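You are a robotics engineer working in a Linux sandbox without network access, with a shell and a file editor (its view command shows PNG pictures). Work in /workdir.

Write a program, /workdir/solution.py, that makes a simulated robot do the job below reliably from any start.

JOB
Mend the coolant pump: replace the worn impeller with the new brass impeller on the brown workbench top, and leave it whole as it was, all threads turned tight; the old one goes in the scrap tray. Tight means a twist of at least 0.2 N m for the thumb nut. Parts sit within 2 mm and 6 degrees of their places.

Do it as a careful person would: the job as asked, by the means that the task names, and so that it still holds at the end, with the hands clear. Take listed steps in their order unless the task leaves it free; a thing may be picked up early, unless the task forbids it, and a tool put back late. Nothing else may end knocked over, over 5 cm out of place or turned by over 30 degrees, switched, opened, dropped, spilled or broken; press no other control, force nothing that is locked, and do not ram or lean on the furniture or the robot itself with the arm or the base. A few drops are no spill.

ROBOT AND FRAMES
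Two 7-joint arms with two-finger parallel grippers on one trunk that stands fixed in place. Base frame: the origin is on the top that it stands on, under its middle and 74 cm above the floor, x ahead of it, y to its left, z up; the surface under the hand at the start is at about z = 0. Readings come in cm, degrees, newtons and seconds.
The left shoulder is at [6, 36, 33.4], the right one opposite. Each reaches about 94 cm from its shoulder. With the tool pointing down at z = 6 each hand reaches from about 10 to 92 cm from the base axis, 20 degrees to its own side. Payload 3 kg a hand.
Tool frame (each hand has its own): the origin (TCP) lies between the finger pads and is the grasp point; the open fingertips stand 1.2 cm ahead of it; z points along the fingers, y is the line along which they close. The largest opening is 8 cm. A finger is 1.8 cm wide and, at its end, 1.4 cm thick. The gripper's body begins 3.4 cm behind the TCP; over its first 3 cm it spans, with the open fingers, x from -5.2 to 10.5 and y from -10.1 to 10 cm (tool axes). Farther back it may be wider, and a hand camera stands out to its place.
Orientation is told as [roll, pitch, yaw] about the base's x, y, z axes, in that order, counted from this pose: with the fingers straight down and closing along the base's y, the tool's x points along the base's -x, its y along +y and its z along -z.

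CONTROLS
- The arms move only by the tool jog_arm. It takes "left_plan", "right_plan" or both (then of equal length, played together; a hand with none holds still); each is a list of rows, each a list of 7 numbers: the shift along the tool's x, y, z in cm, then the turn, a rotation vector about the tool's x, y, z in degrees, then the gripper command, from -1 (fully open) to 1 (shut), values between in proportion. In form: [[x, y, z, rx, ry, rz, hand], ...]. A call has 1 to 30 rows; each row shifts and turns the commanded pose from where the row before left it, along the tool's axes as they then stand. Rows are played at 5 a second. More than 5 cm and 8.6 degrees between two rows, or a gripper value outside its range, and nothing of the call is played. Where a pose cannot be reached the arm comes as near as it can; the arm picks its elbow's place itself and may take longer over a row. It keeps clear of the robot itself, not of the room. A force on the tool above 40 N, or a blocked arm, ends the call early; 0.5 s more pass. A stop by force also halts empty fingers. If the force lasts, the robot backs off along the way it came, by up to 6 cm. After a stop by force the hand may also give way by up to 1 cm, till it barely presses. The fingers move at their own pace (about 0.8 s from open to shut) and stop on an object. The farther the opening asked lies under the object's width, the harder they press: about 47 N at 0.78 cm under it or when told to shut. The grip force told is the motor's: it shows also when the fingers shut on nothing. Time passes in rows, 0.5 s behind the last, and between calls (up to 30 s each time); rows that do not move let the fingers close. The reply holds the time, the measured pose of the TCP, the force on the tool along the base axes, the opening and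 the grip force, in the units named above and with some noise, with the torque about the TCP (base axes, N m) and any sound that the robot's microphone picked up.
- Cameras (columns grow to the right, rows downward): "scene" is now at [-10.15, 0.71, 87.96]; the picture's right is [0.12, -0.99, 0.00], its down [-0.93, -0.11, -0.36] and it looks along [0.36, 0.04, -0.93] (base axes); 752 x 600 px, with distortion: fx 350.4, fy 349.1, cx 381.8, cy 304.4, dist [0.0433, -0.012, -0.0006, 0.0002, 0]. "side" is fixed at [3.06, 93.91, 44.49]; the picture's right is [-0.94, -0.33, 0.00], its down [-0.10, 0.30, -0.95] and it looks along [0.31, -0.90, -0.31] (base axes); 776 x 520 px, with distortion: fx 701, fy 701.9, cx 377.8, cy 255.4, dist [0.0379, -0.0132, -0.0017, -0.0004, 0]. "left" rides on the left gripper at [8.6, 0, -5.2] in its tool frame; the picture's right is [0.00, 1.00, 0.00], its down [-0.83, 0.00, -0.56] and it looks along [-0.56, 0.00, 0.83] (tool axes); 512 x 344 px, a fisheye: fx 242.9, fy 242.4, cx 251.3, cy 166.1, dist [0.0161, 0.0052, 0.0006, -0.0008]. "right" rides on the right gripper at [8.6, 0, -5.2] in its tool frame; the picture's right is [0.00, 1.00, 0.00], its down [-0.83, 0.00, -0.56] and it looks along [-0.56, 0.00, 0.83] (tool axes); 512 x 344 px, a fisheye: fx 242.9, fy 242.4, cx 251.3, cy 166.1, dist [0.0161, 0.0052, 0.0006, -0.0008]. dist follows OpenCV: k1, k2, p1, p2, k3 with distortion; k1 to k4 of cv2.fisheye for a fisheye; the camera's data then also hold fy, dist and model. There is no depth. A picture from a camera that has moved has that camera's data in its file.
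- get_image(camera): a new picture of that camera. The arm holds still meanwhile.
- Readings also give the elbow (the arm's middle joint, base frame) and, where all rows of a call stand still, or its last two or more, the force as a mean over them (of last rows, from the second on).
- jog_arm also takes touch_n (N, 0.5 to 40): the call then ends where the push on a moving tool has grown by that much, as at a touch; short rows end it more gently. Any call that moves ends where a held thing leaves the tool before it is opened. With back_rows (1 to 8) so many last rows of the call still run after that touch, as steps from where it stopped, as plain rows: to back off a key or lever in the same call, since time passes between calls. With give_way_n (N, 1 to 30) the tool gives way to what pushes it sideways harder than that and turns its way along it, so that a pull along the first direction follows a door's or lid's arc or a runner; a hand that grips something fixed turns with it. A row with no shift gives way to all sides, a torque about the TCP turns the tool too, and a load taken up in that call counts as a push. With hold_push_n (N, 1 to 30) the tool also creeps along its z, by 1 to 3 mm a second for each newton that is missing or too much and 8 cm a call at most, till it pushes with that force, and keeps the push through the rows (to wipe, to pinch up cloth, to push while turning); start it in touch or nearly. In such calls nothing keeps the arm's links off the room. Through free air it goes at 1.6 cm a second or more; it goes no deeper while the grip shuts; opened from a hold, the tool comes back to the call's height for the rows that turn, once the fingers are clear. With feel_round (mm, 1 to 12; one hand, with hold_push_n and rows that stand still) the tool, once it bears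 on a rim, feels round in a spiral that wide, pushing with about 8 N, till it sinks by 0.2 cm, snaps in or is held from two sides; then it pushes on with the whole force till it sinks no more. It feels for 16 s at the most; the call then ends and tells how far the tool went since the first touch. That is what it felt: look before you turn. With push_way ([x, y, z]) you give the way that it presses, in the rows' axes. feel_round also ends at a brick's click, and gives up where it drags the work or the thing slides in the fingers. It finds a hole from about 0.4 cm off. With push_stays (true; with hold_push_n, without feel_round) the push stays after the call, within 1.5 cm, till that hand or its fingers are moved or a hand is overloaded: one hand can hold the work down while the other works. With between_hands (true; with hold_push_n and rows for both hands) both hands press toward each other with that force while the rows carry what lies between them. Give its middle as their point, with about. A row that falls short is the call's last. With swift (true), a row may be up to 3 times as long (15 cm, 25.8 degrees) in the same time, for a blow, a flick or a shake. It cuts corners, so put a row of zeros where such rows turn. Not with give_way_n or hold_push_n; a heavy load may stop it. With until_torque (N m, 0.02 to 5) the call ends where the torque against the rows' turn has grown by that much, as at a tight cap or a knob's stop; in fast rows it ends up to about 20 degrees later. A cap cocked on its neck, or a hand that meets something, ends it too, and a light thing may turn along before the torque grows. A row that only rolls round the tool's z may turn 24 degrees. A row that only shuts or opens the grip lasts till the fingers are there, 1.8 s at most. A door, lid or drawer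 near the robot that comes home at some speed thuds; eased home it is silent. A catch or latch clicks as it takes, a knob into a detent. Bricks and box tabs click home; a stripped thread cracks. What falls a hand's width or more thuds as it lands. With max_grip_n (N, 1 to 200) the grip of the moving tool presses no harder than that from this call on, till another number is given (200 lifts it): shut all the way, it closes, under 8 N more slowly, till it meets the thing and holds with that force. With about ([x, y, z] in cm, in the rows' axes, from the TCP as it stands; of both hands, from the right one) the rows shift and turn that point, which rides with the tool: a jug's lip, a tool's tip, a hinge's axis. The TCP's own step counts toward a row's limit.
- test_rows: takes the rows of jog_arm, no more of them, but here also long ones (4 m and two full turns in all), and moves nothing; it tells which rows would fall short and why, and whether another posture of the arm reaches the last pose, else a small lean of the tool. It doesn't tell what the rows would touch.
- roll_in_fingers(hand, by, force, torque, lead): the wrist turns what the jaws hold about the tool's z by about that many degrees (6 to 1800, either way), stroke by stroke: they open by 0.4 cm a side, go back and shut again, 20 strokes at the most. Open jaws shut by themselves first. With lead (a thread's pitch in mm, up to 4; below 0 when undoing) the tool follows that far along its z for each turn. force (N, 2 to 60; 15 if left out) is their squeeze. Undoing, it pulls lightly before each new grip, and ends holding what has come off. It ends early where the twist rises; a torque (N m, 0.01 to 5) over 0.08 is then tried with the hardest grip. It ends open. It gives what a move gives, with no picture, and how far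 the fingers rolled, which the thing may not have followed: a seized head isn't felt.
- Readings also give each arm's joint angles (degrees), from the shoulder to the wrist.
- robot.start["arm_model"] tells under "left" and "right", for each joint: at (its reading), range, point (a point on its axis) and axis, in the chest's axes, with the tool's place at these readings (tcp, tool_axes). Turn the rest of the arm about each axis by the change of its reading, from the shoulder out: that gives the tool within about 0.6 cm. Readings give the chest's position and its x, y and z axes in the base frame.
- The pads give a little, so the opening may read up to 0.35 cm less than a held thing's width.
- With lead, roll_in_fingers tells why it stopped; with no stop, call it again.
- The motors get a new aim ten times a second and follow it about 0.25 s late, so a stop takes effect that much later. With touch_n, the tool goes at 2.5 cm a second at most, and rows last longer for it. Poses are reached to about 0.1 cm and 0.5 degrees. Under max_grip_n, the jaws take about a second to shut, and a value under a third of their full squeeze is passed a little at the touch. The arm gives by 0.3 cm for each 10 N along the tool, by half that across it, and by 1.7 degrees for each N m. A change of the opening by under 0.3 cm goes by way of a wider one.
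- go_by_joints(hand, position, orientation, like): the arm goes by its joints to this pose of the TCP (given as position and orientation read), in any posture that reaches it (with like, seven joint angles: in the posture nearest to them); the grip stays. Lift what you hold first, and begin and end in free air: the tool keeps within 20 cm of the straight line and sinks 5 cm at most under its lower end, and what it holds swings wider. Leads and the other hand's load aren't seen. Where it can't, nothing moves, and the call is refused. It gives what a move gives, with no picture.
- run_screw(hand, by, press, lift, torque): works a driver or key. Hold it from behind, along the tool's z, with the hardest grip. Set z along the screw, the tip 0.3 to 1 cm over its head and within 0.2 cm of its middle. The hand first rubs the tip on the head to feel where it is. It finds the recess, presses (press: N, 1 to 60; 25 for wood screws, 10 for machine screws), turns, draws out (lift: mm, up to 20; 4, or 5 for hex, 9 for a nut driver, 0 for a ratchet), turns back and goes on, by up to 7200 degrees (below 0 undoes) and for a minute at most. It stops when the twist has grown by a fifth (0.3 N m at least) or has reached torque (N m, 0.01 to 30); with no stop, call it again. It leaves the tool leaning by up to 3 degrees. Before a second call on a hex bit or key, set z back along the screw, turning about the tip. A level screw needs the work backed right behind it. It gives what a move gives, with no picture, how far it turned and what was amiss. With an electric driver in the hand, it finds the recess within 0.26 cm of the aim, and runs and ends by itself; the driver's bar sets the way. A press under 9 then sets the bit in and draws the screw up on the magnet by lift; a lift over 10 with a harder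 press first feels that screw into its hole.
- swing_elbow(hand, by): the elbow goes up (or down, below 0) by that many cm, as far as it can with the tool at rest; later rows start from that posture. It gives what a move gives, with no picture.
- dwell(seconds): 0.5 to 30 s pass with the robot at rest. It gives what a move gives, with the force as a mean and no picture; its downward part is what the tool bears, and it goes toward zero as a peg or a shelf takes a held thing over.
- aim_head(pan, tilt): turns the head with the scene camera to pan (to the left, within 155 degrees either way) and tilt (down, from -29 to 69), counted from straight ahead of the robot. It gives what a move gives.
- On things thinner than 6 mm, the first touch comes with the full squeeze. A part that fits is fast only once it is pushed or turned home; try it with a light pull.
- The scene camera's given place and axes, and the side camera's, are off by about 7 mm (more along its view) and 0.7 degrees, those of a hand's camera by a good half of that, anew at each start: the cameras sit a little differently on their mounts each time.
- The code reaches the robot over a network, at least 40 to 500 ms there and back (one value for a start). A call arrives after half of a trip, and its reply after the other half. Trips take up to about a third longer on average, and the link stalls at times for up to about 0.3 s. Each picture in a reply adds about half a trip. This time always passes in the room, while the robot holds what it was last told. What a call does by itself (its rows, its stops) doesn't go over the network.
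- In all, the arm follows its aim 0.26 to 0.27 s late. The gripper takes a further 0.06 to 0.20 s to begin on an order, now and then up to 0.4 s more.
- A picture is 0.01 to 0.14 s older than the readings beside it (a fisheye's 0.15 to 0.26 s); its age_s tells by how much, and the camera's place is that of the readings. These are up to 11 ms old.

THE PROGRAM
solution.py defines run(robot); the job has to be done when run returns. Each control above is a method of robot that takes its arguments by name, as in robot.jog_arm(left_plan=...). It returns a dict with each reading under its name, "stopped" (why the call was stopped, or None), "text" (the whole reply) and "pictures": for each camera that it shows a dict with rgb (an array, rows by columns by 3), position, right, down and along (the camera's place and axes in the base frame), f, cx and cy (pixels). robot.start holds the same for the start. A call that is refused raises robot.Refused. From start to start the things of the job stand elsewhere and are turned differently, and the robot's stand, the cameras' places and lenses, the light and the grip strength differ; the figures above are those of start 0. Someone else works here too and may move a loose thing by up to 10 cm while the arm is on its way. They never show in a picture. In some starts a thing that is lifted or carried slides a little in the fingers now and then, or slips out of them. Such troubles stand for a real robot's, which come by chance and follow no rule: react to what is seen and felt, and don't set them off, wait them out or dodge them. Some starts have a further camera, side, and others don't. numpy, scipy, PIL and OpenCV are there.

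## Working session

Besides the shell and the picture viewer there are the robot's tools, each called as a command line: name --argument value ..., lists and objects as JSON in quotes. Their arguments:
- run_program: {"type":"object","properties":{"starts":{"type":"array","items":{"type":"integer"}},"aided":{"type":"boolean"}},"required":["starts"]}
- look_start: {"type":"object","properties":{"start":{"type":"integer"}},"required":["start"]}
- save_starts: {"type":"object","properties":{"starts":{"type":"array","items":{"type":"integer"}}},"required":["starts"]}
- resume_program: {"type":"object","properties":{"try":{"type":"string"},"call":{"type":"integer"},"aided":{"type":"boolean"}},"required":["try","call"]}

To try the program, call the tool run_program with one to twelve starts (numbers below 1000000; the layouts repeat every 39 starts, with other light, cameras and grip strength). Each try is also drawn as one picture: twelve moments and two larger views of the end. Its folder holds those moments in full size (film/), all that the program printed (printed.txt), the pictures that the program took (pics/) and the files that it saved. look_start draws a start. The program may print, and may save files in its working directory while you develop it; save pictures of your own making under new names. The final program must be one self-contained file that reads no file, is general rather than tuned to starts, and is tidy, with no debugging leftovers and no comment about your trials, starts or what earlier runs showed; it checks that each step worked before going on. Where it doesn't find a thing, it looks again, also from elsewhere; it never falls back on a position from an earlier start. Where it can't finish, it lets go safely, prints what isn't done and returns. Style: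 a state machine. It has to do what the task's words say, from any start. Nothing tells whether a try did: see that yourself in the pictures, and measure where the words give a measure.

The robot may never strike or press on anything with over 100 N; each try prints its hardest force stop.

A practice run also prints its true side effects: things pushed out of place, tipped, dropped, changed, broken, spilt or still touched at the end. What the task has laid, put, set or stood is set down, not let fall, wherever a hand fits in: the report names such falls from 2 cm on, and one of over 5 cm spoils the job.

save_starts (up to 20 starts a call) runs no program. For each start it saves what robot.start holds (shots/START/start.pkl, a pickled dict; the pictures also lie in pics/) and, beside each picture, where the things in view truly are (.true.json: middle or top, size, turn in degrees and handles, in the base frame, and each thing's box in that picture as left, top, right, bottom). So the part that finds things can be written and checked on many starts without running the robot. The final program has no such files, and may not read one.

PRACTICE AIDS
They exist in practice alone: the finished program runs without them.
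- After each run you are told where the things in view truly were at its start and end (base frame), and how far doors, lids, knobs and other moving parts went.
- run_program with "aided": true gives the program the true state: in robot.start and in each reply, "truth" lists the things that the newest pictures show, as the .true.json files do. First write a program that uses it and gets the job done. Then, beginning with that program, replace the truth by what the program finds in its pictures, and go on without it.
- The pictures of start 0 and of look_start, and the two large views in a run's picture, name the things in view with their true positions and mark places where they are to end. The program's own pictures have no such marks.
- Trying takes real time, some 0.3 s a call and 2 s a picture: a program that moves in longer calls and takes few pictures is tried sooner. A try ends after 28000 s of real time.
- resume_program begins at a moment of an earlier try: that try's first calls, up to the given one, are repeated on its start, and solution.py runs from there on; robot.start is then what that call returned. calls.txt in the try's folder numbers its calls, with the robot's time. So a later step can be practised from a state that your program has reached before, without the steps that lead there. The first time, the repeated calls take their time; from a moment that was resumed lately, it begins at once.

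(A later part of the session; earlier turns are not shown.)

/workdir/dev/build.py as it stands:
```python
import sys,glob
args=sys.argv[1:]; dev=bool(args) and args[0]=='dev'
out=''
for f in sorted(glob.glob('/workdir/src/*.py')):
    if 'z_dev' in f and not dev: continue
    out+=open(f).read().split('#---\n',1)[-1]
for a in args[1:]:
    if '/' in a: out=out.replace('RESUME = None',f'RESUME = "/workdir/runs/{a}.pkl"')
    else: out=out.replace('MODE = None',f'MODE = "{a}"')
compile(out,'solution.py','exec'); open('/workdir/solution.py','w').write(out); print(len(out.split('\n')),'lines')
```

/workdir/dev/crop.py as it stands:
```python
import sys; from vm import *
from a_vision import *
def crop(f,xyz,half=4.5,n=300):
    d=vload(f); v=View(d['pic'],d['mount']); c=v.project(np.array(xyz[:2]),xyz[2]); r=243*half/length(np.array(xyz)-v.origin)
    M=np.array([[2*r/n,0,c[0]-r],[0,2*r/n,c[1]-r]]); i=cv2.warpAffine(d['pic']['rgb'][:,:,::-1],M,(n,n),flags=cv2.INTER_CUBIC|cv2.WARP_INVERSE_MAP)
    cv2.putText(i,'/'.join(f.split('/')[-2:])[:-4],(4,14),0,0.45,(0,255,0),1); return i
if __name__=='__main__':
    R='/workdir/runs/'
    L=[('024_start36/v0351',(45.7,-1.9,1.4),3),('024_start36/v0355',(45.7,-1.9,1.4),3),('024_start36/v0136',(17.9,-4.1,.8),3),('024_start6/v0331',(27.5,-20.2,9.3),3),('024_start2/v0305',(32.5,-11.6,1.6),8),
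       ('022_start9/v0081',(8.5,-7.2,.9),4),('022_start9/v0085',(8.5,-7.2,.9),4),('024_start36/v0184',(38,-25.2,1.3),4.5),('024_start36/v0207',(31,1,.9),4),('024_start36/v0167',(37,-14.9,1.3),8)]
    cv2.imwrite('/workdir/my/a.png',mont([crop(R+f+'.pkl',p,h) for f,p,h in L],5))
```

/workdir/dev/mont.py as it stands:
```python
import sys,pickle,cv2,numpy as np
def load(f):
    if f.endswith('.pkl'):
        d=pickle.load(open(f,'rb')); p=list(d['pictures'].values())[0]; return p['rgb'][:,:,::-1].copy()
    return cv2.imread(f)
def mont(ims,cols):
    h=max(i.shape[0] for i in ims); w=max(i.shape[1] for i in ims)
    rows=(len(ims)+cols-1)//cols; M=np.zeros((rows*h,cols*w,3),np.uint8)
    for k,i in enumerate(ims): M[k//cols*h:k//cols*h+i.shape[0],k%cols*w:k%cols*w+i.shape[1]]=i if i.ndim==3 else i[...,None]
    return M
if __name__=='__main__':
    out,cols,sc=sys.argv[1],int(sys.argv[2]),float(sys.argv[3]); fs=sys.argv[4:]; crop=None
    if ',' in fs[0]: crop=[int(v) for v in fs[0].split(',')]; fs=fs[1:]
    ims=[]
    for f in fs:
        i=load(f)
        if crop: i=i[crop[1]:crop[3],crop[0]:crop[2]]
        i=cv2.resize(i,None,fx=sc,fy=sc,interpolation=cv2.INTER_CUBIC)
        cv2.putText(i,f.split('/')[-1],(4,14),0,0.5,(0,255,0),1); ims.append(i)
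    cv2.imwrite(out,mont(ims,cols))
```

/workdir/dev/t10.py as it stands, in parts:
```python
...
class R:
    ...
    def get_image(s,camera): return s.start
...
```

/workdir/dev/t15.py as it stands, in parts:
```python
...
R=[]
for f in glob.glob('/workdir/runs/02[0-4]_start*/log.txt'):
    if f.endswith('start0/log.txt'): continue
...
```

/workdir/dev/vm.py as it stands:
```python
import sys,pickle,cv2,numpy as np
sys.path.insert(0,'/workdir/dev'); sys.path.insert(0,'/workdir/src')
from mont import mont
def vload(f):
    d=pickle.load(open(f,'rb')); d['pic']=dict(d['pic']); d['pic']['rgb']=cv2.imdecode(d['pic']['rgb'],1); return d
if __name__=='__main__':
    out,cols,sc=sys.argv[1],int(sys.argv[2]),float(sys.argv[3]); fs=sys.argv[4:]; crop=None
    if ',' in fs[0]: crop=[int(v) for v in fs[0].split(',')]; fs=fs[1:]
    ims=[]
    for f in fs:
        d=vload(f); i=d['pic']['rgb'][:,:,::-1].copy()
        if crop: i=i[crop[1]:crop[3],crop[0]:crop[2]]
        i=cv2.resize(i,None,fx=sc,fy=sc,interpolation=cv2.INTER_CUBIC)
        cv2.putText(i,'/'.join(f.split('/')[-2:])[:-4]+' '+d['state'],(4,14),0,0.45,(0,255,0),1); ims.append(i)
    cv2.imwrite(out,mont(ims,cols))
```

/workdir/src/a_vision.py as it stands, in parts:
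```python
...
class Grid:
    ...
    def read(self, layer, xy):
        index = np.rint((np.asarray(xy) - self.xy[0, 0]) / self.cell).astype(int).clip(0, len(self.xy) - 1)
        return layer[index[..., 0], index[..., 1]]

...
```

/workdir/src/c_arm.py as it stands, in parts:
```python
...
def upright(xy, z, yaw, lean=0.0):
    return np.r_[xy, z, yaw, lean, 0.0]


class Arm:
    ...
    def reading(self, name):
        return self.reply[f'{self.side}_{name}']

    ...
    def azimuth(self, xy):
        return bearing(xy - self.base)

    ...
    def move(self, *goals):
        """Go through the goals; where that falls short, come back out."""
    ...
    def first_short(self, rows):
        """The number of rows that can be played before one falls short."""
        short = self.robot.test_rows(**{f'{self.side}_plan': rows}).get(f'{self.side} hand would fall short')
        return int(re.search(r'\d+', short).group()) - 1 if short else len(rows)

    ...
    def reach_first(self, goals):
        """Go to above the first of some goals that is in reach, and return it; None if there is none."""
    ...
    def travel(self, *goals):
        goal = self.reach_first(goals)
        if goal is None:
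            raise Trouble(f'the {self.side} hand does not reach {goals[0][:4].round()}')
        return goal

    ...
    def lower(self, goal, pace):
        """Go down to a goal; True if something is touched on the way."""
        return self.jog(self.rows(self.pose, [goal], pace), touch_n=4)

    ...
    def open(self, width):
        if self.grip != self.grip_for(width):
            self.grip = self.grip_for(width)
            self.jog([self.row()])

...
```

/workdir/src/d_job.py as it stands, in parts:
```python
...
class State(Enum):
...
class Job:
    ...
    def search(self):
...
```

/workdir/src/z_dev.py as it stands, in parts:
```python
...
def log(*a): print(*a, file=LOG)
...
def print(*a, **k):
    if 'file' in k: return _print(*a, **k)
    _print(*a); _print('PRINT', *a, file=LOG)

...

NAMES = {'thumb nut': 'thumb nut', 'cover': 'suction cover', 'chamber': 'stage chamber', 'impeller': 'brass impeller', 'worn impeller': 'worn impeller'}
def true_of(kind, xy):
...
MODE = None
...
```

```bash
cd /workdir/dev; cat > rain.py <<'EOF'
import json,glob
from vm import *
from crop import crop
def cases(runs=('028','029')):
    out=[]
    for r in sorted(sum([glob.glob(f'/workdir/runs/{n}_*') for n in runs],[])):
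        for l in open(r+'/log.txt'):
            if l.startswith('RAIN {'):
                c=json.loads(l[5:]); c['run']=r; out.append(c)
    return out
if __name__=='__main__':
    C=cases(); ims={}
    for i,c in enumerate(C):
        t=c['true']; k='low' if c.get('low') else 'mid' if c.get('mid') else 'wide'
        print(i,c['run'][-7:],c['kind'][:8],c['how'],t['centre'],t['tilt'],'d',round(np.hypot(*(np.array(t['centre'][:2])-c['lost']))),k,end=' | ' if i%2==0 else '\n')
        im=crop(f"{c['run']}/v{c[k][0]:04d}.pkl",t['centre'],{'thumb nut':3,'cover':7.5}.get(c['kind'],4.8),190)
        im[:18]//=4; cv2.rectangle(im,(0,0),(190,17),(0,0,0),-1); cv2.putText(im,f"{i} {k} t{t['tilt']} z{t['centre'][2]}",(2,13),0,0.45,(0,255,0),1)
        ims.setdefault(c['kind'][-8:],[]).append(im)
    cv2.imwrite('/workdir/my/a.png',mont(ims['humb nut']+ims['cover'],8)); cv2.imwrite('/workdir/my/b.png',mont(ims['impeller']+ims['chamber'],8))
EOF
python rain.py
```

```text
0 _start5 thumb nu lean70 [40.1, -21.6, 0.8] 180 d 2 mid | 1 _start5 thumb nu lean70 [44.5, -1.1, 0.8] 180 d 10 mid
2 _start5 cover lean70 [45.4, -15.9, 1.3] 0 d 18 mid | 3 _start5 chamber lean63 [15.7, 6.6, 1.3] 180 d 8 low
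4 _start5 impeller pump [23.9, -24.2, 1.3] 12 d 7 low | 5 _start5 chamber lean55 [44.8, -10.7, 2.1] 160 d 14 mid
6 _start5 worn imp pump [13.3, -4.8, 0.9] 0 d 20 low | 7 start11 thumb nu pump [78.7, 53.8, -72.6] 90 d 81 wide
8 start11 thumb nu lean59 [33.0, -9.5, 1.4] 0 d 17 low | 9 start11 cover pump [19.8, -10.1, 2.2] 12 d 2 low
10 start11 chamber lean70 [30.1, 4.8, 1.3] 180 d 13 low | 11 start11 impeller lean45 [23.0, 5.9, 0.9] 0 d 0 low
12 start12 thumb nu lean70 [46.4, -7.1, 0.8] 180 d 13 mid | 13 start12 thumb nu lean70 [44.8, -20.4, 0.8] 180 d 7 mid
14 start12 cover lean58 [31.5, -11.1, 1.8] 10 d 6 low | 15 start12 chamber pump [27.9, -14.5, 6.4] 71 d 2 low
16 start13 thumb nu lean70 [37.4, -0.7, 0.8] 180 d 5 low | 17 start13 thumb nu lean54 [42.5, 0.7, 0.8] 180 d 25 mid
18 start13 cover lean62 [36.2, -23.9, 1.3] 180 d 21 mid | 19 start13 chamber lean77 [17.2, 18.6, 1.3] 0 d 35 low
20 start13 impeller lean70 [8.7, -7.3, 0.9] 180 d 8 low | 21 start13 chamber pump [32.2, -29.0, 1.6] 6 d 6 low
22 start13 worn imp lean76 [33.2, -5.3, 0.9] 0 d 6 low | 23 start17 thumb nu lean74 [16.6, -12.8, 0.8] 0 d 3 low
24 start17 cover lean70 [40.0, -14.6, 1.3] 0 d 18 low | 25 start17 chamber lean63 [35.7, 1.1, 1.3] 180 d 7 low
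26 start17 impeller pump [20.2, -13.7, 1.5] 0 d 6 low | 27 start17 chamber pump [20.5, -12.1, 2.3] 10 d 1 low
28 start17 worn imp lean45 [29.9, -3.5, 0.9] 180 d 3 low | 29 start19 thumb nu lean64 [44.8, -12.6, 0.8] 180 d 16 mid
30 start19 thumb nu pump [20.6, -24.4, 1.4] 0 d 0 low | 31 start19 cover lean69 [40.6, -19.3, 1.3] 0 d 18 low
32 start19 chamber lean60 [19.3, -20.1, 1.7] 169 d 14 low | 33 start19 impeller lean73 [36.9, -16.5, 1.2] 9 d 20 low
34 start19 chamber lean70 [26.8, -1.7, 1.3] 180 d 5 low | 35 start19 worn imp pump [33.7, -28.4, 1.8] 124 d 8 low
36 _start2 thumb nu lean70 [10.8, 0.7, 0.8] 180 d 30 low | 37 _start2 cover pump [13.0, -13.0, 1.3] 180 d 6 low
38 _start2 chamber pump [24.6, -9.4, 5.1] 45 d 3 low | 39 start20 thumb nu lean66 [32.2, 8.0, 0.8] 180 d 1 low
40 start20 thumb nu pump [30.6, -25.1, 0.8] 180 d 4 low | 41 start20 cover lean70 [47.5, -13.4, 1.3] 0 d 17 mid
42 start20 chamber lean77 [27.3, 7.9, 1.3] 0 d 20 low | 43 start20 impeller lean70 [49.3, -9.7, 1.5] 18 d 12 mid
44 start22 thumb nu lean53 [-4.9, -118.8, -73.2] 180 d 107 wide | 45 start22 thumb nu lean53 [47.6, -38.8, 0.8] 180 d 44 wide
46 start22 cover lean70 [40.8, -15.1, 1.3] 0 d 19 mid | 47 start22 chamber pump [5.7, -8.1, 1.3] 0 d 19 low
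48 start22 impeller pump [47.7, -21.2, 0.9] 177 d 15 mid | 49 start22 chamber lean64 [27.0, 4.1, 1.3] 180 d 6 low
50 start22 worn imp lean76 [34.6, -6.4, 1.4] 14 d 6 low | 51 _start6 thumb nu pump [22.7, -10.0, 1.4] 0 d 0 low
52 _start6 thumb nu lean70 [47.0, 2.8, 1.4] 143 d 8 wide | 53 _start6 cover lean67 [38.1, -13.6, 1.3] 0 d 15 mid
54 _start6 chamber lean76 [15.1, 26.0, 1.3] 180 d 26 low | 55 _start6 impeller pump [32.3, -27.5, 0.9] 180 d 10 mid
56 _start6 chamber pump [27.4, -14.5, 5.2] 31 d 2 low | 57 _start7 thumb nu lean62 [47.4, -11.8, 0.8] 180 d 27 mid
58 _start7 thumb nu lean55 [68.5, -43.1, 0.8] 180 d 39 wide | 59 _start7 cover lean72 [44.4, -19.5, 1.3] 0 d 14 mid
60 _start7 chamber lean70 [31.3, 4.3, 1.3] 180 d 4 low | 61 _start7 impeller lean67 [35.7, -13.4, 0.9] 0 d 21 low
```

View /workdir/my/a.png

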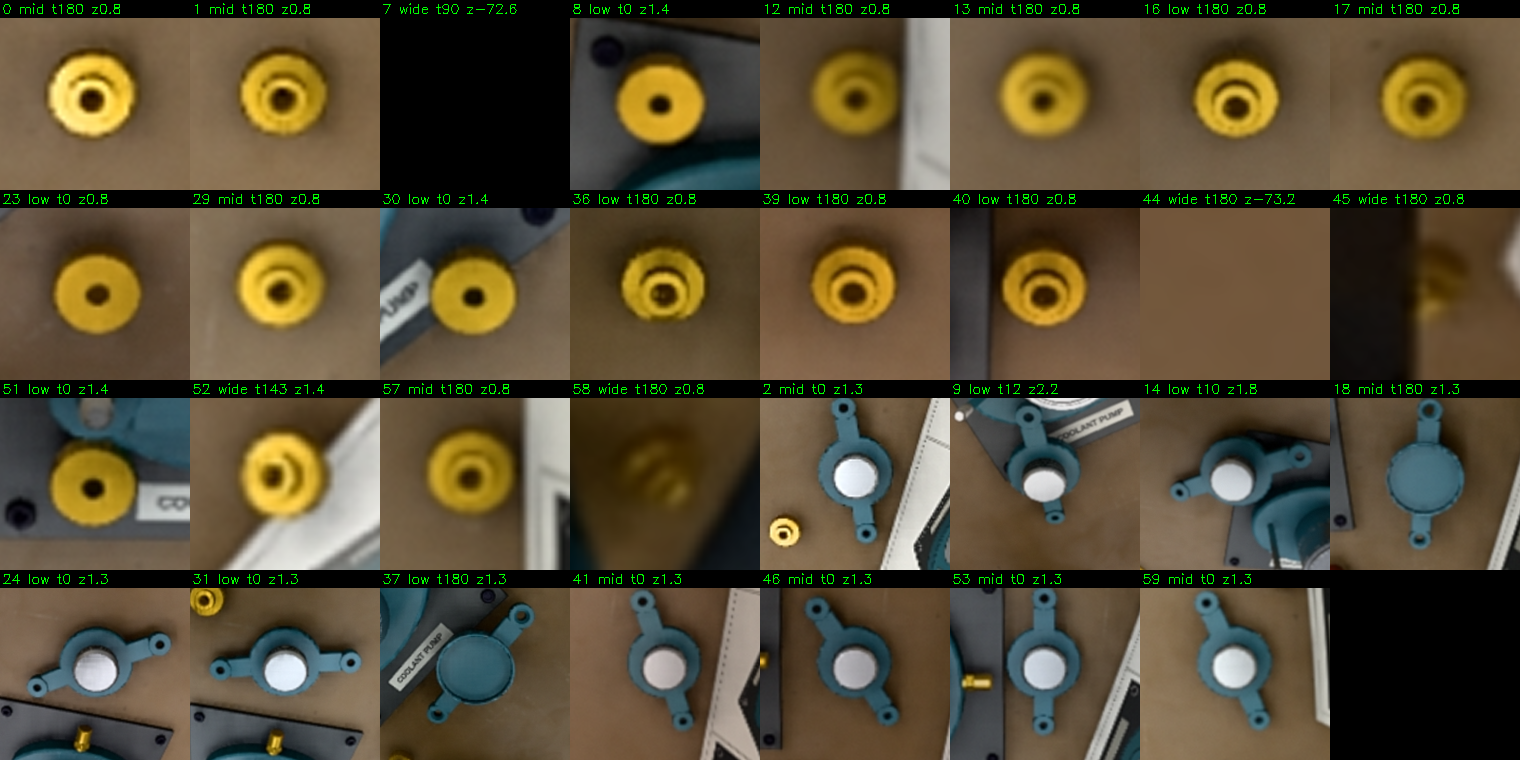

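View /workdir/my/b.png

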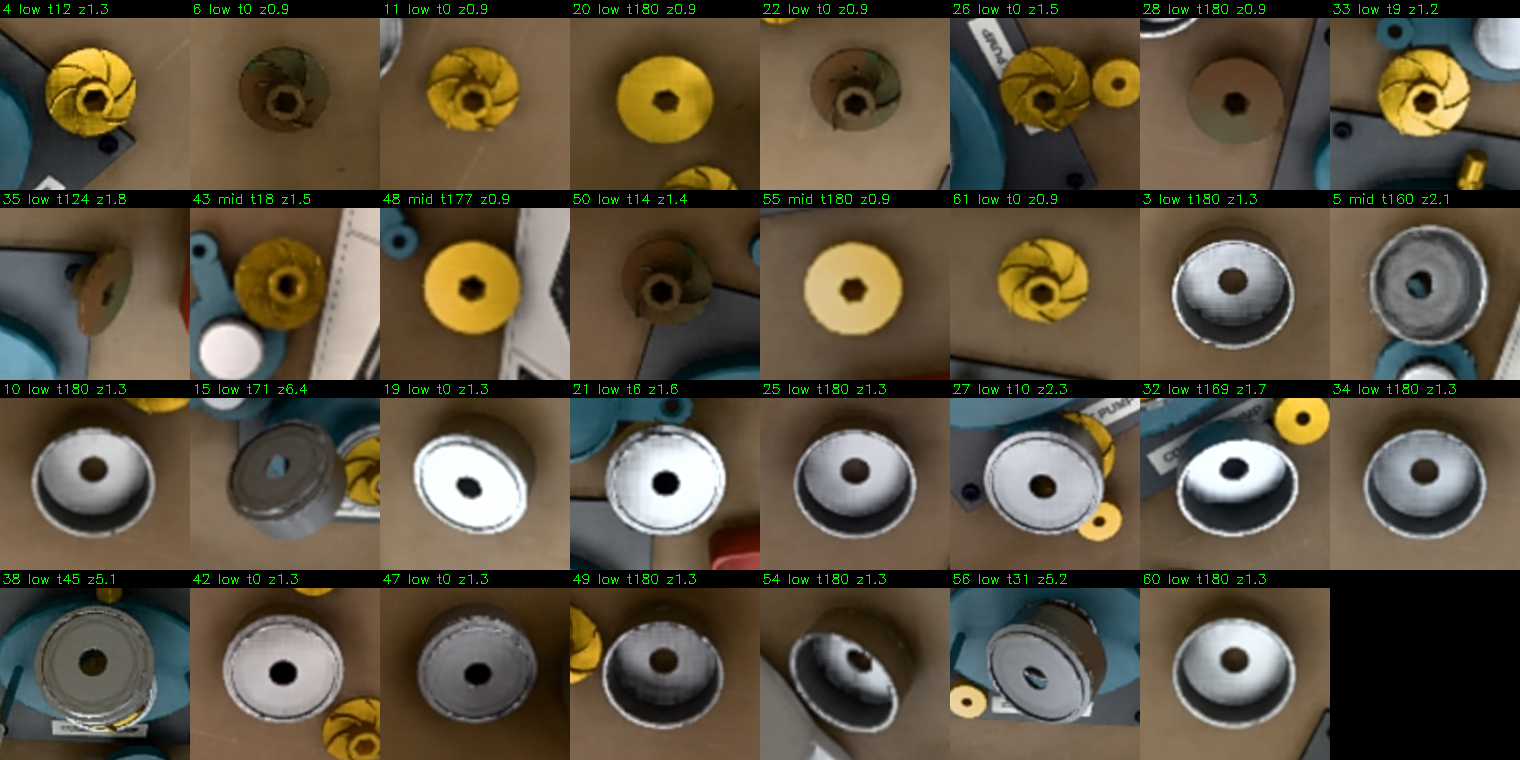

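```bash
cd /workdir/runs; python - <<'EOF'
import glob,re
for f in sorted(glob.glob('0*/log.txt')):
    L=open(f).read().split('\n'); st=''; n=0
    for i,l in enumerate(L):
        if l.startswith('=='): st=' '.join(l.split()[1:3])
        if 'left the tool' in l and l.startswith('PRINT'):
            m=re.search(r'(\d+) t([\d.]+) (\w+) (.*?)(\[.*?\])',L[i-1]); nx=[x for x in L[i:i+40] if x.startswith('SEEN')][:1]
            print(f[:11],st,m and (m.group(1),m.group(3),m.group(4),m.group(5)), nx and nx[0][nx[0].find('true'):][:40])
EOF
```

```text
020_start38 PARK impeller ('156', 'jog_15', ' ', '[30.56, -20.32, 13.44]') []
022_start13 SCRAP impeller ('178', 'jog_11', ' ', '[39.25, -23.47, 42.12]') []
022_start15 JUGGLE ('102', 'jog_12', ' ', '[13.23, -3.72, 8.17]') true [13.0, -3.5, 0.9] 0
022_start38 SCRAP impeller ('126', 'jog_25', ' ', '[27.39, -8.63, 16.44]') true [17.2, -7.5, 0.9] 0
022_start9/ JUGGLE ('61', 'jog_12', ' ', '[10.07, -7.14, 13.46]') true [9.4, -8.3, 0.9] 0
022_start9/ SCRAP impeller ('75', 'jog_20', ' ', '[19.89, -18.69, 17.98]') true [8.5, -7.2, 0.9] 180
023_start13 SCRAP impeller ('121', 'jog_19', ' ', '[12.74, -10.02, 13.18]') true [12.5, -3.2, 0.9] 0
024_start13 PARK cover ('151', 'jog_9', ' ', '[30.15, -12.98, 13.35]') true [22.5, -20.0, 7.9] 0
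024_start2/ PARK impeller ('159', 'jog_21', 'touch=4 ', '[10.08, -11.01, 13.63]') true [10.8, -11.2, 0.9] 0
024_start2/ FIT cover ('301', 'jog_15', ' ', '[31.27, -11.84, 13.51]') true [32.5, -11.6, 1.6] 7
024_start36 PARK thumb ('132', 'jog_11', ' ', '[23.56, -8.02, 13.51]') true [17.9, -4.1, 0.8] 0
024_start6/ PARK thumb ('327', 'jog_13', ' ', '[27.56, -20.1, 14.03]') true [27.5, -20.2, 9.3] 0
029_start17 UNSCREW thumb ('162', 'jog_8', ' ', '[27.38, -20.28, 13.65]') []
029_start2/ UNSCREW thumb ('69', 'jog_7', ' ', '[19.76, -5.83, 29.15]') []
```

```bash
cd /workdir; cat >> src/z_dev.py <<'EOF'


if MODE == 'lean':
    def choose(s):
        arm = s.arm
        for xy, dyaw in ((np.array([42., 14]), 90), (np.array([42., 14]), -90), (np.array([52., 22]) * [1, 1], 180)):
            if dyaw == 180: xy = np.array([45., 60]); dyaw = 0
            yaw = arm.azimuth(xy) + dyaw
            arm.open(4.0)
            for lean in (0, -20, -30, -40, -50, 30, 45, 55, 65, 75, 85):
                goal = upright(xy, 17, yaw, lean)
                if arm.reach_first([goal]) is None: log('LEAN', dyaw, lean, 'unreachable'); continue
                low = upright(xy, 0.3, yaw, lean)
                rows = arm.rows(arm.pose, [low], 1); n = arm.first_short(rows)
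                t = arm.lower(low, 0.5)
                log('LEAN', dyaw, lean, t, n, len(rows), arm.pose, arm.reading('joint angles'), arm.reading('wrist_torque'), (arm.reply['stopped'] or '')[:90])
                if dyaw == 90 and lean in (-40, 65): s.robot.get_image(camera='scene')
                arm.move(goal)
            arm.travel(upright(xy, 17, yaw))
            if dyaw == -90: break
        return State.DONE
    Job.choose = choose
EOF
python dev/build.py dev lean
```

```text
1447 lines
```

run_program --starts '[17]' --aided true

```text
start 17: the program ran to its end; ended at 769 s after 353 calls; force stops 4, the hardest at 40 N; side effects: none; picture: runs/030_start17/film.png
truly, at the start (base frame, cm): brass impeller middle [13.3, -1.9, 0.9], turned 54.0 degrees; stage chamber middle [27.5, -15.0, 3.5], turned -90.0 degrees; stage chamber middle [27.5, -15.0, 5.6], turned -90.0 degrees; suction cover middle [27.5, -15.0, 7.9], turned -90.0 degrees; thumb nut middle [27.5, -9.8, 8.7], turned -90.0 degrees; thumb nut middle [27.5, -20.2, 8.7], turned -90.0 degrees; scrap top [36.8, -37.3, 0.4], turned -116.0 degrees; pump leaflet middle [62.0, -9.0, 13.3], turned -90.0 degrees; electric motor middle [64.5, -49.8, 5.6], turned -110.0 degrees; scrap tray middle [36.8, -37.3, 1.5], turned -116.0 degrees
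truly, at the end (base frame, cm): brass impeller middle [13.3, -1.9, 0.9], turned 54.0 degrees; stage chamber middle [27.5, -15.0, 3.5], turned -90.0 degrees; stage chamber middle [27.5, -15.0, 5.6], turned -90.0 degrees; suction cover middle [27.5, -15.0, 7.9], turned -90.0 degrees; thumb nut middle [27.5, -9.8, 8.7], turned -91.0 degrees; thumb nut middle [27.5, -20.2, 8.7], turned -90.0 degrees; scrap top [36.8, -37.3, 0.4], turned -116.0 degrees; pump leaflet middle [62.0, -9.0, 13.3], turned -90.0 degrees
choose: the left hand does not get to [  42.   14.   17. -121.]
choose: the left hand does not get to [42. 14. 17. 59.]
```

```bash
cd /workdir; grep -E "^LEAN|PRINT" runs/030_start17/log.txt | cut -c1-230
```

```text
LEAN 90 0 True 17 17 [41.98 13.95  1.25 58.3  -0.1   0.2 ] [23.9, 24.0, 4.6, 148.4, -14.6, 8.1, 100.9] [-0.01, -0.01, -0.02] stopped in row 4 (left hand): the force on the tool changed by as much as was asked; the c
LEAN 90 -20 True 17 17 [ 42.05  13.82   1.47  58.3  -19.9    0.2 ] [-94.1, -34.4, 139.2, 147.0, 13.0, 12.4, 94.7] [-0.01, 0.0, 0.01] stopped in row 3 (left hand): the force on the tool changed by as much as was asked; the c
LEAN 90 -30 True 17 17 [ 42.    14.03   1.53  58.4  -30.2   -0.1 ] [-79.0, -44.4, 130.5, 145.4, 17.6, 17.1, 97.9] [0.0, -0.04, 0.02] stopped in row 3 (left hand): the force on the tool passed its limit at 40 N (the readings
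LEAN 90 -40 True 17 17 [ 41.73  13.91   2.36  58.4  -39.8    0.1 ] [-67.8, -53.8, 124.9, 143.4, 20.0, 24.7, 101.0] [0.02, 0.01, 0.02] stopped in row 30 (left hand): the force on the tool changed by as much as was asked; the 
LEAN 90 -50 True 13 17 [ 42.12  13.93   4.16  58.4  -49.9    0.2 ] [-66.6, -53.1, 122.8, 141.6, -0.7, 31.4, 118.2] [-0.02, 0.02, -0.02] stopped in row 28 (left hand): the force on the tool changed by as much as was asked; the 
LEAN 90 30 True 17 17 [42.02 14.04  1.52 58.3  30.2  -0.1 ] [-21.0, 33.5, 41.3, 144.7, 25.1, 18.7, 50.7] [-0.01, 0.02, 0.02] stopped in row 4 (left hand): the force on the tool changed by as much as was asked; the c
LEAN 90 45 True 17 17 [41.83 13.73  1.51 58.7  45.2  -0.2 ] [-26.0, 38.3, 41.6, 139.9, 36.6, 31.3, 36.1] [-0.01, 0.0, 0.02] stopped in row 3 (left hand): the force on the tool changed by as much as was asked; the c
LEAN 90 55 True 17 17 [42.11 14.13  1.71 59.1  55.1   0.4 ] [-27.9, 41.5, 39.2, 135.8, 38.9, 41.7, 31.3] [0.05, -0.04, -0.01] stopped in row 3 (left hand): the force on the tool changed by as much as was asked; the c
LEAN 90 65 True 17 17 [42.03 13.99  2.8  58.6  64.8   0.1 ] [-29.9, 44.3, 38.1, 132.7, 40.5, 51.5, 28.3] [0.04, 0.0, 0.04] stopped in row 30 (left hand): the force on the tool changed by as much as was asked; the 
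LEAN 90 75 True 17 17 [42.01 14.16  3.82 58.5  74.7  -0.1 ] [-31.4, 47.8, 36.6, 129.1, 41.4, 61.3, 26.3] [0.04, -0.01, -0.01] stopped in row 29 (left hand): the force on the tool changed by as much as was asked; the 
LEAN 90 85 True 17 17 [41.89 13.85  4.77 59.   84.8   0.5 ] [-32.2, 52.4, 35.5, 125.4, 42.3, 70.3, 25.2] [0.07, -0.05, -0.01] stopped in row 27 (left hand): the force on the tool changed by as much as was asked; the 
LEAN -90 0 True 17 17 [  42.03   13.92    1.23 -121.4     0.      0.  ] [6.1, 26.1, 17.3, 146.1, -40.9, 11.5, -59.4] [0.03, 0.04, 0.03] stopped in row 4 (left hand): the force on the tool changed by as much as was asked; the c
LEAN -90 -20 True 17 17 [  41.89   14.01    1.48 -121.3   -20.      0.1 ] [-5.6, 27.8, 31.5, 146.7, 25.9, 13.2, -123.5] [0.04, 0.04, -0.03] stopped in row 4 (left hand): the force on the tool changed by as much as was asked; the c
LEAN -90 -30 True 17 17 [  42.     14.19    1.52 -121.5   -30.4    -0.2 ] [-9.8, 29.4, 32.6, 143.2, 39.7, 22.8, -139.6] [-0.02, -0.07, 0.01] stopped in row 3 (left hand): the force on the tool changed by as much as was asked; the 
LEAN -90 -40 True 17 17 [  41.92   13.88    2.39 -121.    -40.     -0.4 ] [-12.0, 29.9, 31.6, 140.6, 46.6, 33.2, -147.5] [0.04, -0.06, 0.02] stopped in row 2 (left hand): the force on the tool changed by as much as was asked; the 
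LEAN -90 -50 True 17 17 [  42.16   14.01    4.11 -121.6   -49.7     0.3 ] [-14.8, 30.0, 30.1, 138.1, 49.4, 44.7, -152.3] [0.06, -0.02, -0.02] stopped in row 28 (left hand): the force on the tool changed by as much as was asked; th
LEAN -90 30 True 17 17 [  41.96   13.82    1.51 -121.4    30.      0.  ] [-8.5, 35.5, 44.3, 138.4, -80.5, 55.1, -18.6] [-0.03, -0.03, 0.02] stopped in row 3 (left hand): the force on the tool changed by as much as was asked; the c
LEAN -90 45 True 17 17 [  42.07   14.13    1.52 -121.3    45.1     0.  ] [-1.8, 40.7, 44.9, 134.7, -82.9, 73.7, -12.6] [-0.02, 0.02, -0.01] stopped in row 4 (left hand): the force on the tool changed by as much as was asked; the c
LEAN -90 55 True 17 17 [  41.82   14.1     1.62 -121.8    54.6    -0.1 ] [4.1, 44.1, 43.5, 131.9, -83.1, 84.5, -9.9] [-0.08, 0.01, -0.06] stopped in row 3 (left hand): the force on the tool changed by as much as was asked; the c
LEAN -90 65 True 17 17 [  42.06   13.91    2.78 -121.5    64.8     0.1 ] [10.2, 46.8, 41.6, 128.2, -82.0, 95.3, -8.3] [-0.04, 0.01, 0.01] stopped in row 30 (left hand): the force on the tool changed by as much as was asked; the 
LEAN -90 75 True 17 17 [  42.14   13.97    6.09 -120.2    74.9     1.3 ] [14.9, 46.3, 40.6, 126.5, -79.9, 105.4, -8.2] [-0.03, -0.02, -0.01] stopped in row 24 (left hand): the arm was blocked (hand on something outside); the comma
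PRINT choose: the left hand does not get to [  42.   14.   17. -121.]
LEAN 90 0 True 17 17 [42.   14.03  1.23 58.5  -0.1  -0.1 ] [18.9, 24.4, 7.7, 148.0, -23.2, 8.4, 107.4] [0.03, 0.02, 0.02] stopped in row 4 (left hand): the force on the tool changed by as much as was asked; the c
LEAN 90 -20 True 17 17 [ 42.    13.88   1.47  58.7  -20.     0.2 ] [-93.7, -34.4, 139.0, 147.0, 13.3, 12.7, 94.9] [0.01, 0.0, -0.02] stopped in row 4 (left hand): the force on the tool changed by as much as was asked; the c
LEAN 90 -30 True 17 17 [ 42.11  13.78   1.53  59.   -30.1   -0.2 ] [-79.0, -44.6, 130.4, 144.8, 18.1, 17.9, 98.0] [0.02, -0.02, 0.01] stopped in row 3 (left hand): the force on the tool changed by as much as was asked; the c
LEAN 90 -40 True 17 17 [ 41.8   13.88   2.38  58.6  -40.     0.3 ] [-67.8, -54.0, 124.7, 143.1, 19.9, 25.4, 101.2] [0.0, 0.0, 0.02] stopped in row 30 (left hand): the force on the tool changed by as much as was asked; the 
LEAN 90 -50 True 14 17 [ 41.87  13.79   4.14  59.   -49.8   -0.5 ] [-65.8, -53.3, 122.7, 141.8, 0.0, 31.3, 118.4] [-0.03, -0.02, 0.0] stopped in row 28 (left hand): the force on the tool changed by as much as was asked; the 
LEAN 90 30 True 17 17 [42.01 13.76  1.49 58.7  29.8  -0.1 ] [-20.7, 33.6, 41.5, 144.8, 24.4, 17.9, 52.0] [-0.02, 0.0, -0.01] stopped in row 3 (left hand): the force on the tool changed by as much as was asked; the c
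LEAN 90 45 True 17 17 [41.69 14.03  1.5  58.5  44.6   0.  ] [-26.5, 38.0, 41.9, 140.4, 35.5, 30.8, 36.8] [0.03, 0.03, 0.01] stopped in row 3 (left hand): the force on the tool changed by as much as was asked; the c
LEAN 90 55 True 17 17 [42.27 14.1   1.65 58.6  54.8  -0.1 ] [-29.3, 42.3, 40.4, 135.9, 37.3, 40.7, 32.2] [0.03, -0.01, 0.0] stopped in row 3 (left hand): the force on the tool changed by as much as was asked; the c
LEAN 90 65 True 17 17 [41.77 14.03  2.79 59.1  64.7   0.6 ] [-32.1, 45.3, 40.0, 133.4, 38.6, 50.1, 29.6] [0.0, 0.02, -0.01] stopped in row 30 (left hand): the force on the tool changed by as much as was asked; the 
LEAN 90 75 True 17 17 [41.91 14.1   3.8  58.9  74.6   0.2 ] [-34.6, 49.5, 39.4, 129.8, 39.0, 59.3, 28.0] [0.0, -0.11, -0.04] stopped in row 29 (left hand): the force on the tool changed by as much as was asked; the 
PRINT choose: the left hand does not get to [42. 14. 17. 59.]
LEAN 90 0 True 17 17 [42.   14.06  1.24 58.6   0.    0.  ] [-102.4, -31.8, 145.1, 143.3, 62.0, 20.0, 45.0] [0.01, -0.02, -0.01] stopped in row 4 (left hand): the force on the tool passed its limit at 40 N (the readings
LEAN 90 -20 True 17 17 [ 42.14  13.93   1.45  58.5  -19.9    0.  ] [-86.8, -38.9, 135.6, 145.7, 32.1, 14.7, 80.7] [-0.01, 0.03, 0.0] stopped in row 3 (left hand): the force on the tool changed by as much as was asked; the c
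LEAN 90 -30 True 17 17 [ 41.93  13.85   1.51  58.6  -30.1    0.1 ] [-76.1, -47.0, 129.4, 144.5, 25.9, 19.1, 92.1] [0.02, -0.05, -0.03] stopped in row 4 (left hand): the force on the tool passed its limit at 40 N (the readings
LEAN 90 -40 True 17 17 [ 41.99  13.62   2.37  58.4  -40.    -0.1 ] [-68.2, -53.8, 124.9, 142.8, 19.1, 24.9, 101.7] [0.0, -0.01, 0.03] stopped in row 30 (left hand): the force on the tool changed by as much as was asked; the 
LEAN 90 -50 True 14 17 [ 41.89  14.12   4.17  58.1  -50.     0.6 ] [-66.0, -53.3, 122.6, 142.1, 0.0, 31.4, 117.7] [-0.01, -0.01, 0.02] stopped in row 28 (left hand): the force on the tool changed by as much as was asked; the 
LEAN 90 30 True 17 17 [42.12 13.97  1.49 58.7  30.2  -0.1 ] [-21.6, 33.9, 41.8, 144.6, 23.9, 18.4, 51.9] [0.05, 0.09, -0.02] stopped in row 3 (left hand): the force on the tool changed by as much as was asked; the c
LEAN 90 45 True 17 17 [41.82 14.13  1.5  58.3  45.   -0.1 ] [-27.4, 38.6, 42.2, 140.1, 34.3, 31.2, 37.2] [0.0, 0.0, 0.0] stopped in row 3 (left hand): the force on the tool changed by as much as was asked; the c
LEAN 90 55 True 17 17 [41.95 13.91  1.66 58.6  54.7   0.  ] [-29.0, 42.1, 40.5, 136.3, 37.8, 40.3, 32.0] [0.11, -0.09, 0.01] stopped in row 4 (left hand): the force on the tool changed by as much as was asked; the c
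LEAN 90 65 True 17 17 [41.77 13.95  2.82 58.4  65.   -0.3 ] [-31.9, 45.2, 39.9, 133.3, 39.1, 50.4, 29.0] [0.02, -0.01, -0.01] stopped in row 30 (left hand): the force on the tool changed by as much as was asked; the 
LEAN 90 75 True 17 17 [41.9  13.95  3.89 57.8  75.2  -0.9 ] [-34.2, 49.6, 39.1, 129.5, 39.4, 59.9, 27.5] [0.0, -0.02, 0.03] stopped in row 29 (left hand): the force on the tool changed by as much as was asked; the 
LEAN 90 85 True 17 17 [41.87 13.97  4.78 57.9  84.8  -0.6 ] [-35.0, 53.9, 37.7, 125.8, 40.0, 68.9, 26.5] [0.11, -0.04, -0.01] stopped in row 27 (left hand): the force on the tool changed by as much as was asked; the 
LEAN -90 0 True 17 17 [  42.18   13.98    1.25 -121.4    -0.1    -0.1 ] [3.2, 26.7, 19.6, 145.5, -43.3, 12.6, -58.0] [-0.03, -0.06, -0.01] stopped in row 4 (left hand): the force on the tool changed by as much as was asked; the c
LEAN -90 -20 True 17 17 [  42.     13.78    1.48 -121.2   -20.2    -0.1 ] [-6.8, 28.3, 32.4, 146.5, 23.3, 13.3, -121.3] [0.01, -0.05, 0.02] stopped in row 4 (left hand): the force on the tool changed by as much as was asked; the c
LEAN -90 -30 True 17 17 [  42.01   14.      1.52 -121.5   -30.      0.1 ] [-11.8, 30.1, 34.6, 143.6, 37.5, 21.3, -137.7] [-0.01, -0.01, 0.01] stopped in row 4 (left hand): the force on the tool changed by as much as was asked; the
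LEAN -90 -40 True 17 17 [  42.05   14.08    2.36 -121.5   -39.8     0.1 ] [-14.8, 30.6, 33.8, 140.9, 44.6, 32.0, -146.8] [0.0, -0.01, 0.01] stopped in row 30 (left hand): the force on the tool passed its limit at 40 N (the reading
LEAN -90 -50 True 17 17 [  41.82   13.97    4.2  -121.4   -50.1    -0.1 ] [-17.7, 30.7, 32.7, 138.7, 47.9, 44.0, -151.3] [-0.02, 0.01, 0.0] stopped in row 28 (left hand): the force on the tool changed by as much as was asked; the 
LEAN -90 30 True 17 17 [  41.85   14.01    1.51 -121.7    30.      0.1 ] [-12.0, 37.2, 47.4, 138.8, -82.5, 57.1, -18.2] [-0.01, 0.03, -0.03] stopped in row 3 (left hand): the force on the tool changed by as much as was asked; the 
LEAN -90 45 True 17 17 [  41.9    13.89    1.5  -121.3    44.9     0.1 ] [-3.3, 42.0, 46.7, 134.6, -83.6, 75.1, -12.3] [0.0, 0.01, 0.02] stopped in row 3 (left hand): the force on the tool changed by as much as was asked; the c
LEAN -90 55 True 17 17 [  41.92   14.      1.69 -121.9    54.9    -0.6 ] [3.4, 45.0, 44.3, 131.3, -83.2, 85.8, -10.1] [-0.09, 0.01, 0.04] stopped in row 3 (left hand): the force on the tool changed by as much as was asked; the c
LEAN -90 65 True 17 17 [  42.18   14.17    2.81 -121.6    65.      0.1 ] [9.4, 47.0, 42.0, 128.5, -82.7, 95.8, -8.3] [0.0, 0.0, -0.04] stopped in row 30 (left hand): the force on the tool changed by as much as was asked; the 
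LEAN -90 75 True 17 17 [  42.44   14.73    6.84 -121.     74.9     0.7 ] [12.7, 44.9, 41.8, 128.1, -80.5, 105.2, -8.8] [-0.02, 0.0, 0.0] stopped in row 25 (left hand): the arm was blocked (hand on something outside); the comman
LEAN -90 85 True 17 17 [  42.06   14.06   10.94 -119.5    85.1     1.7 ] [17.5, 44.5, 41.1, 125.8, -77.9, 116.0, -9.5] [0.02, -0.01, -0.08] stopped in row 15 (left hand): the arm was blocked (hand on something outside); the comman
```

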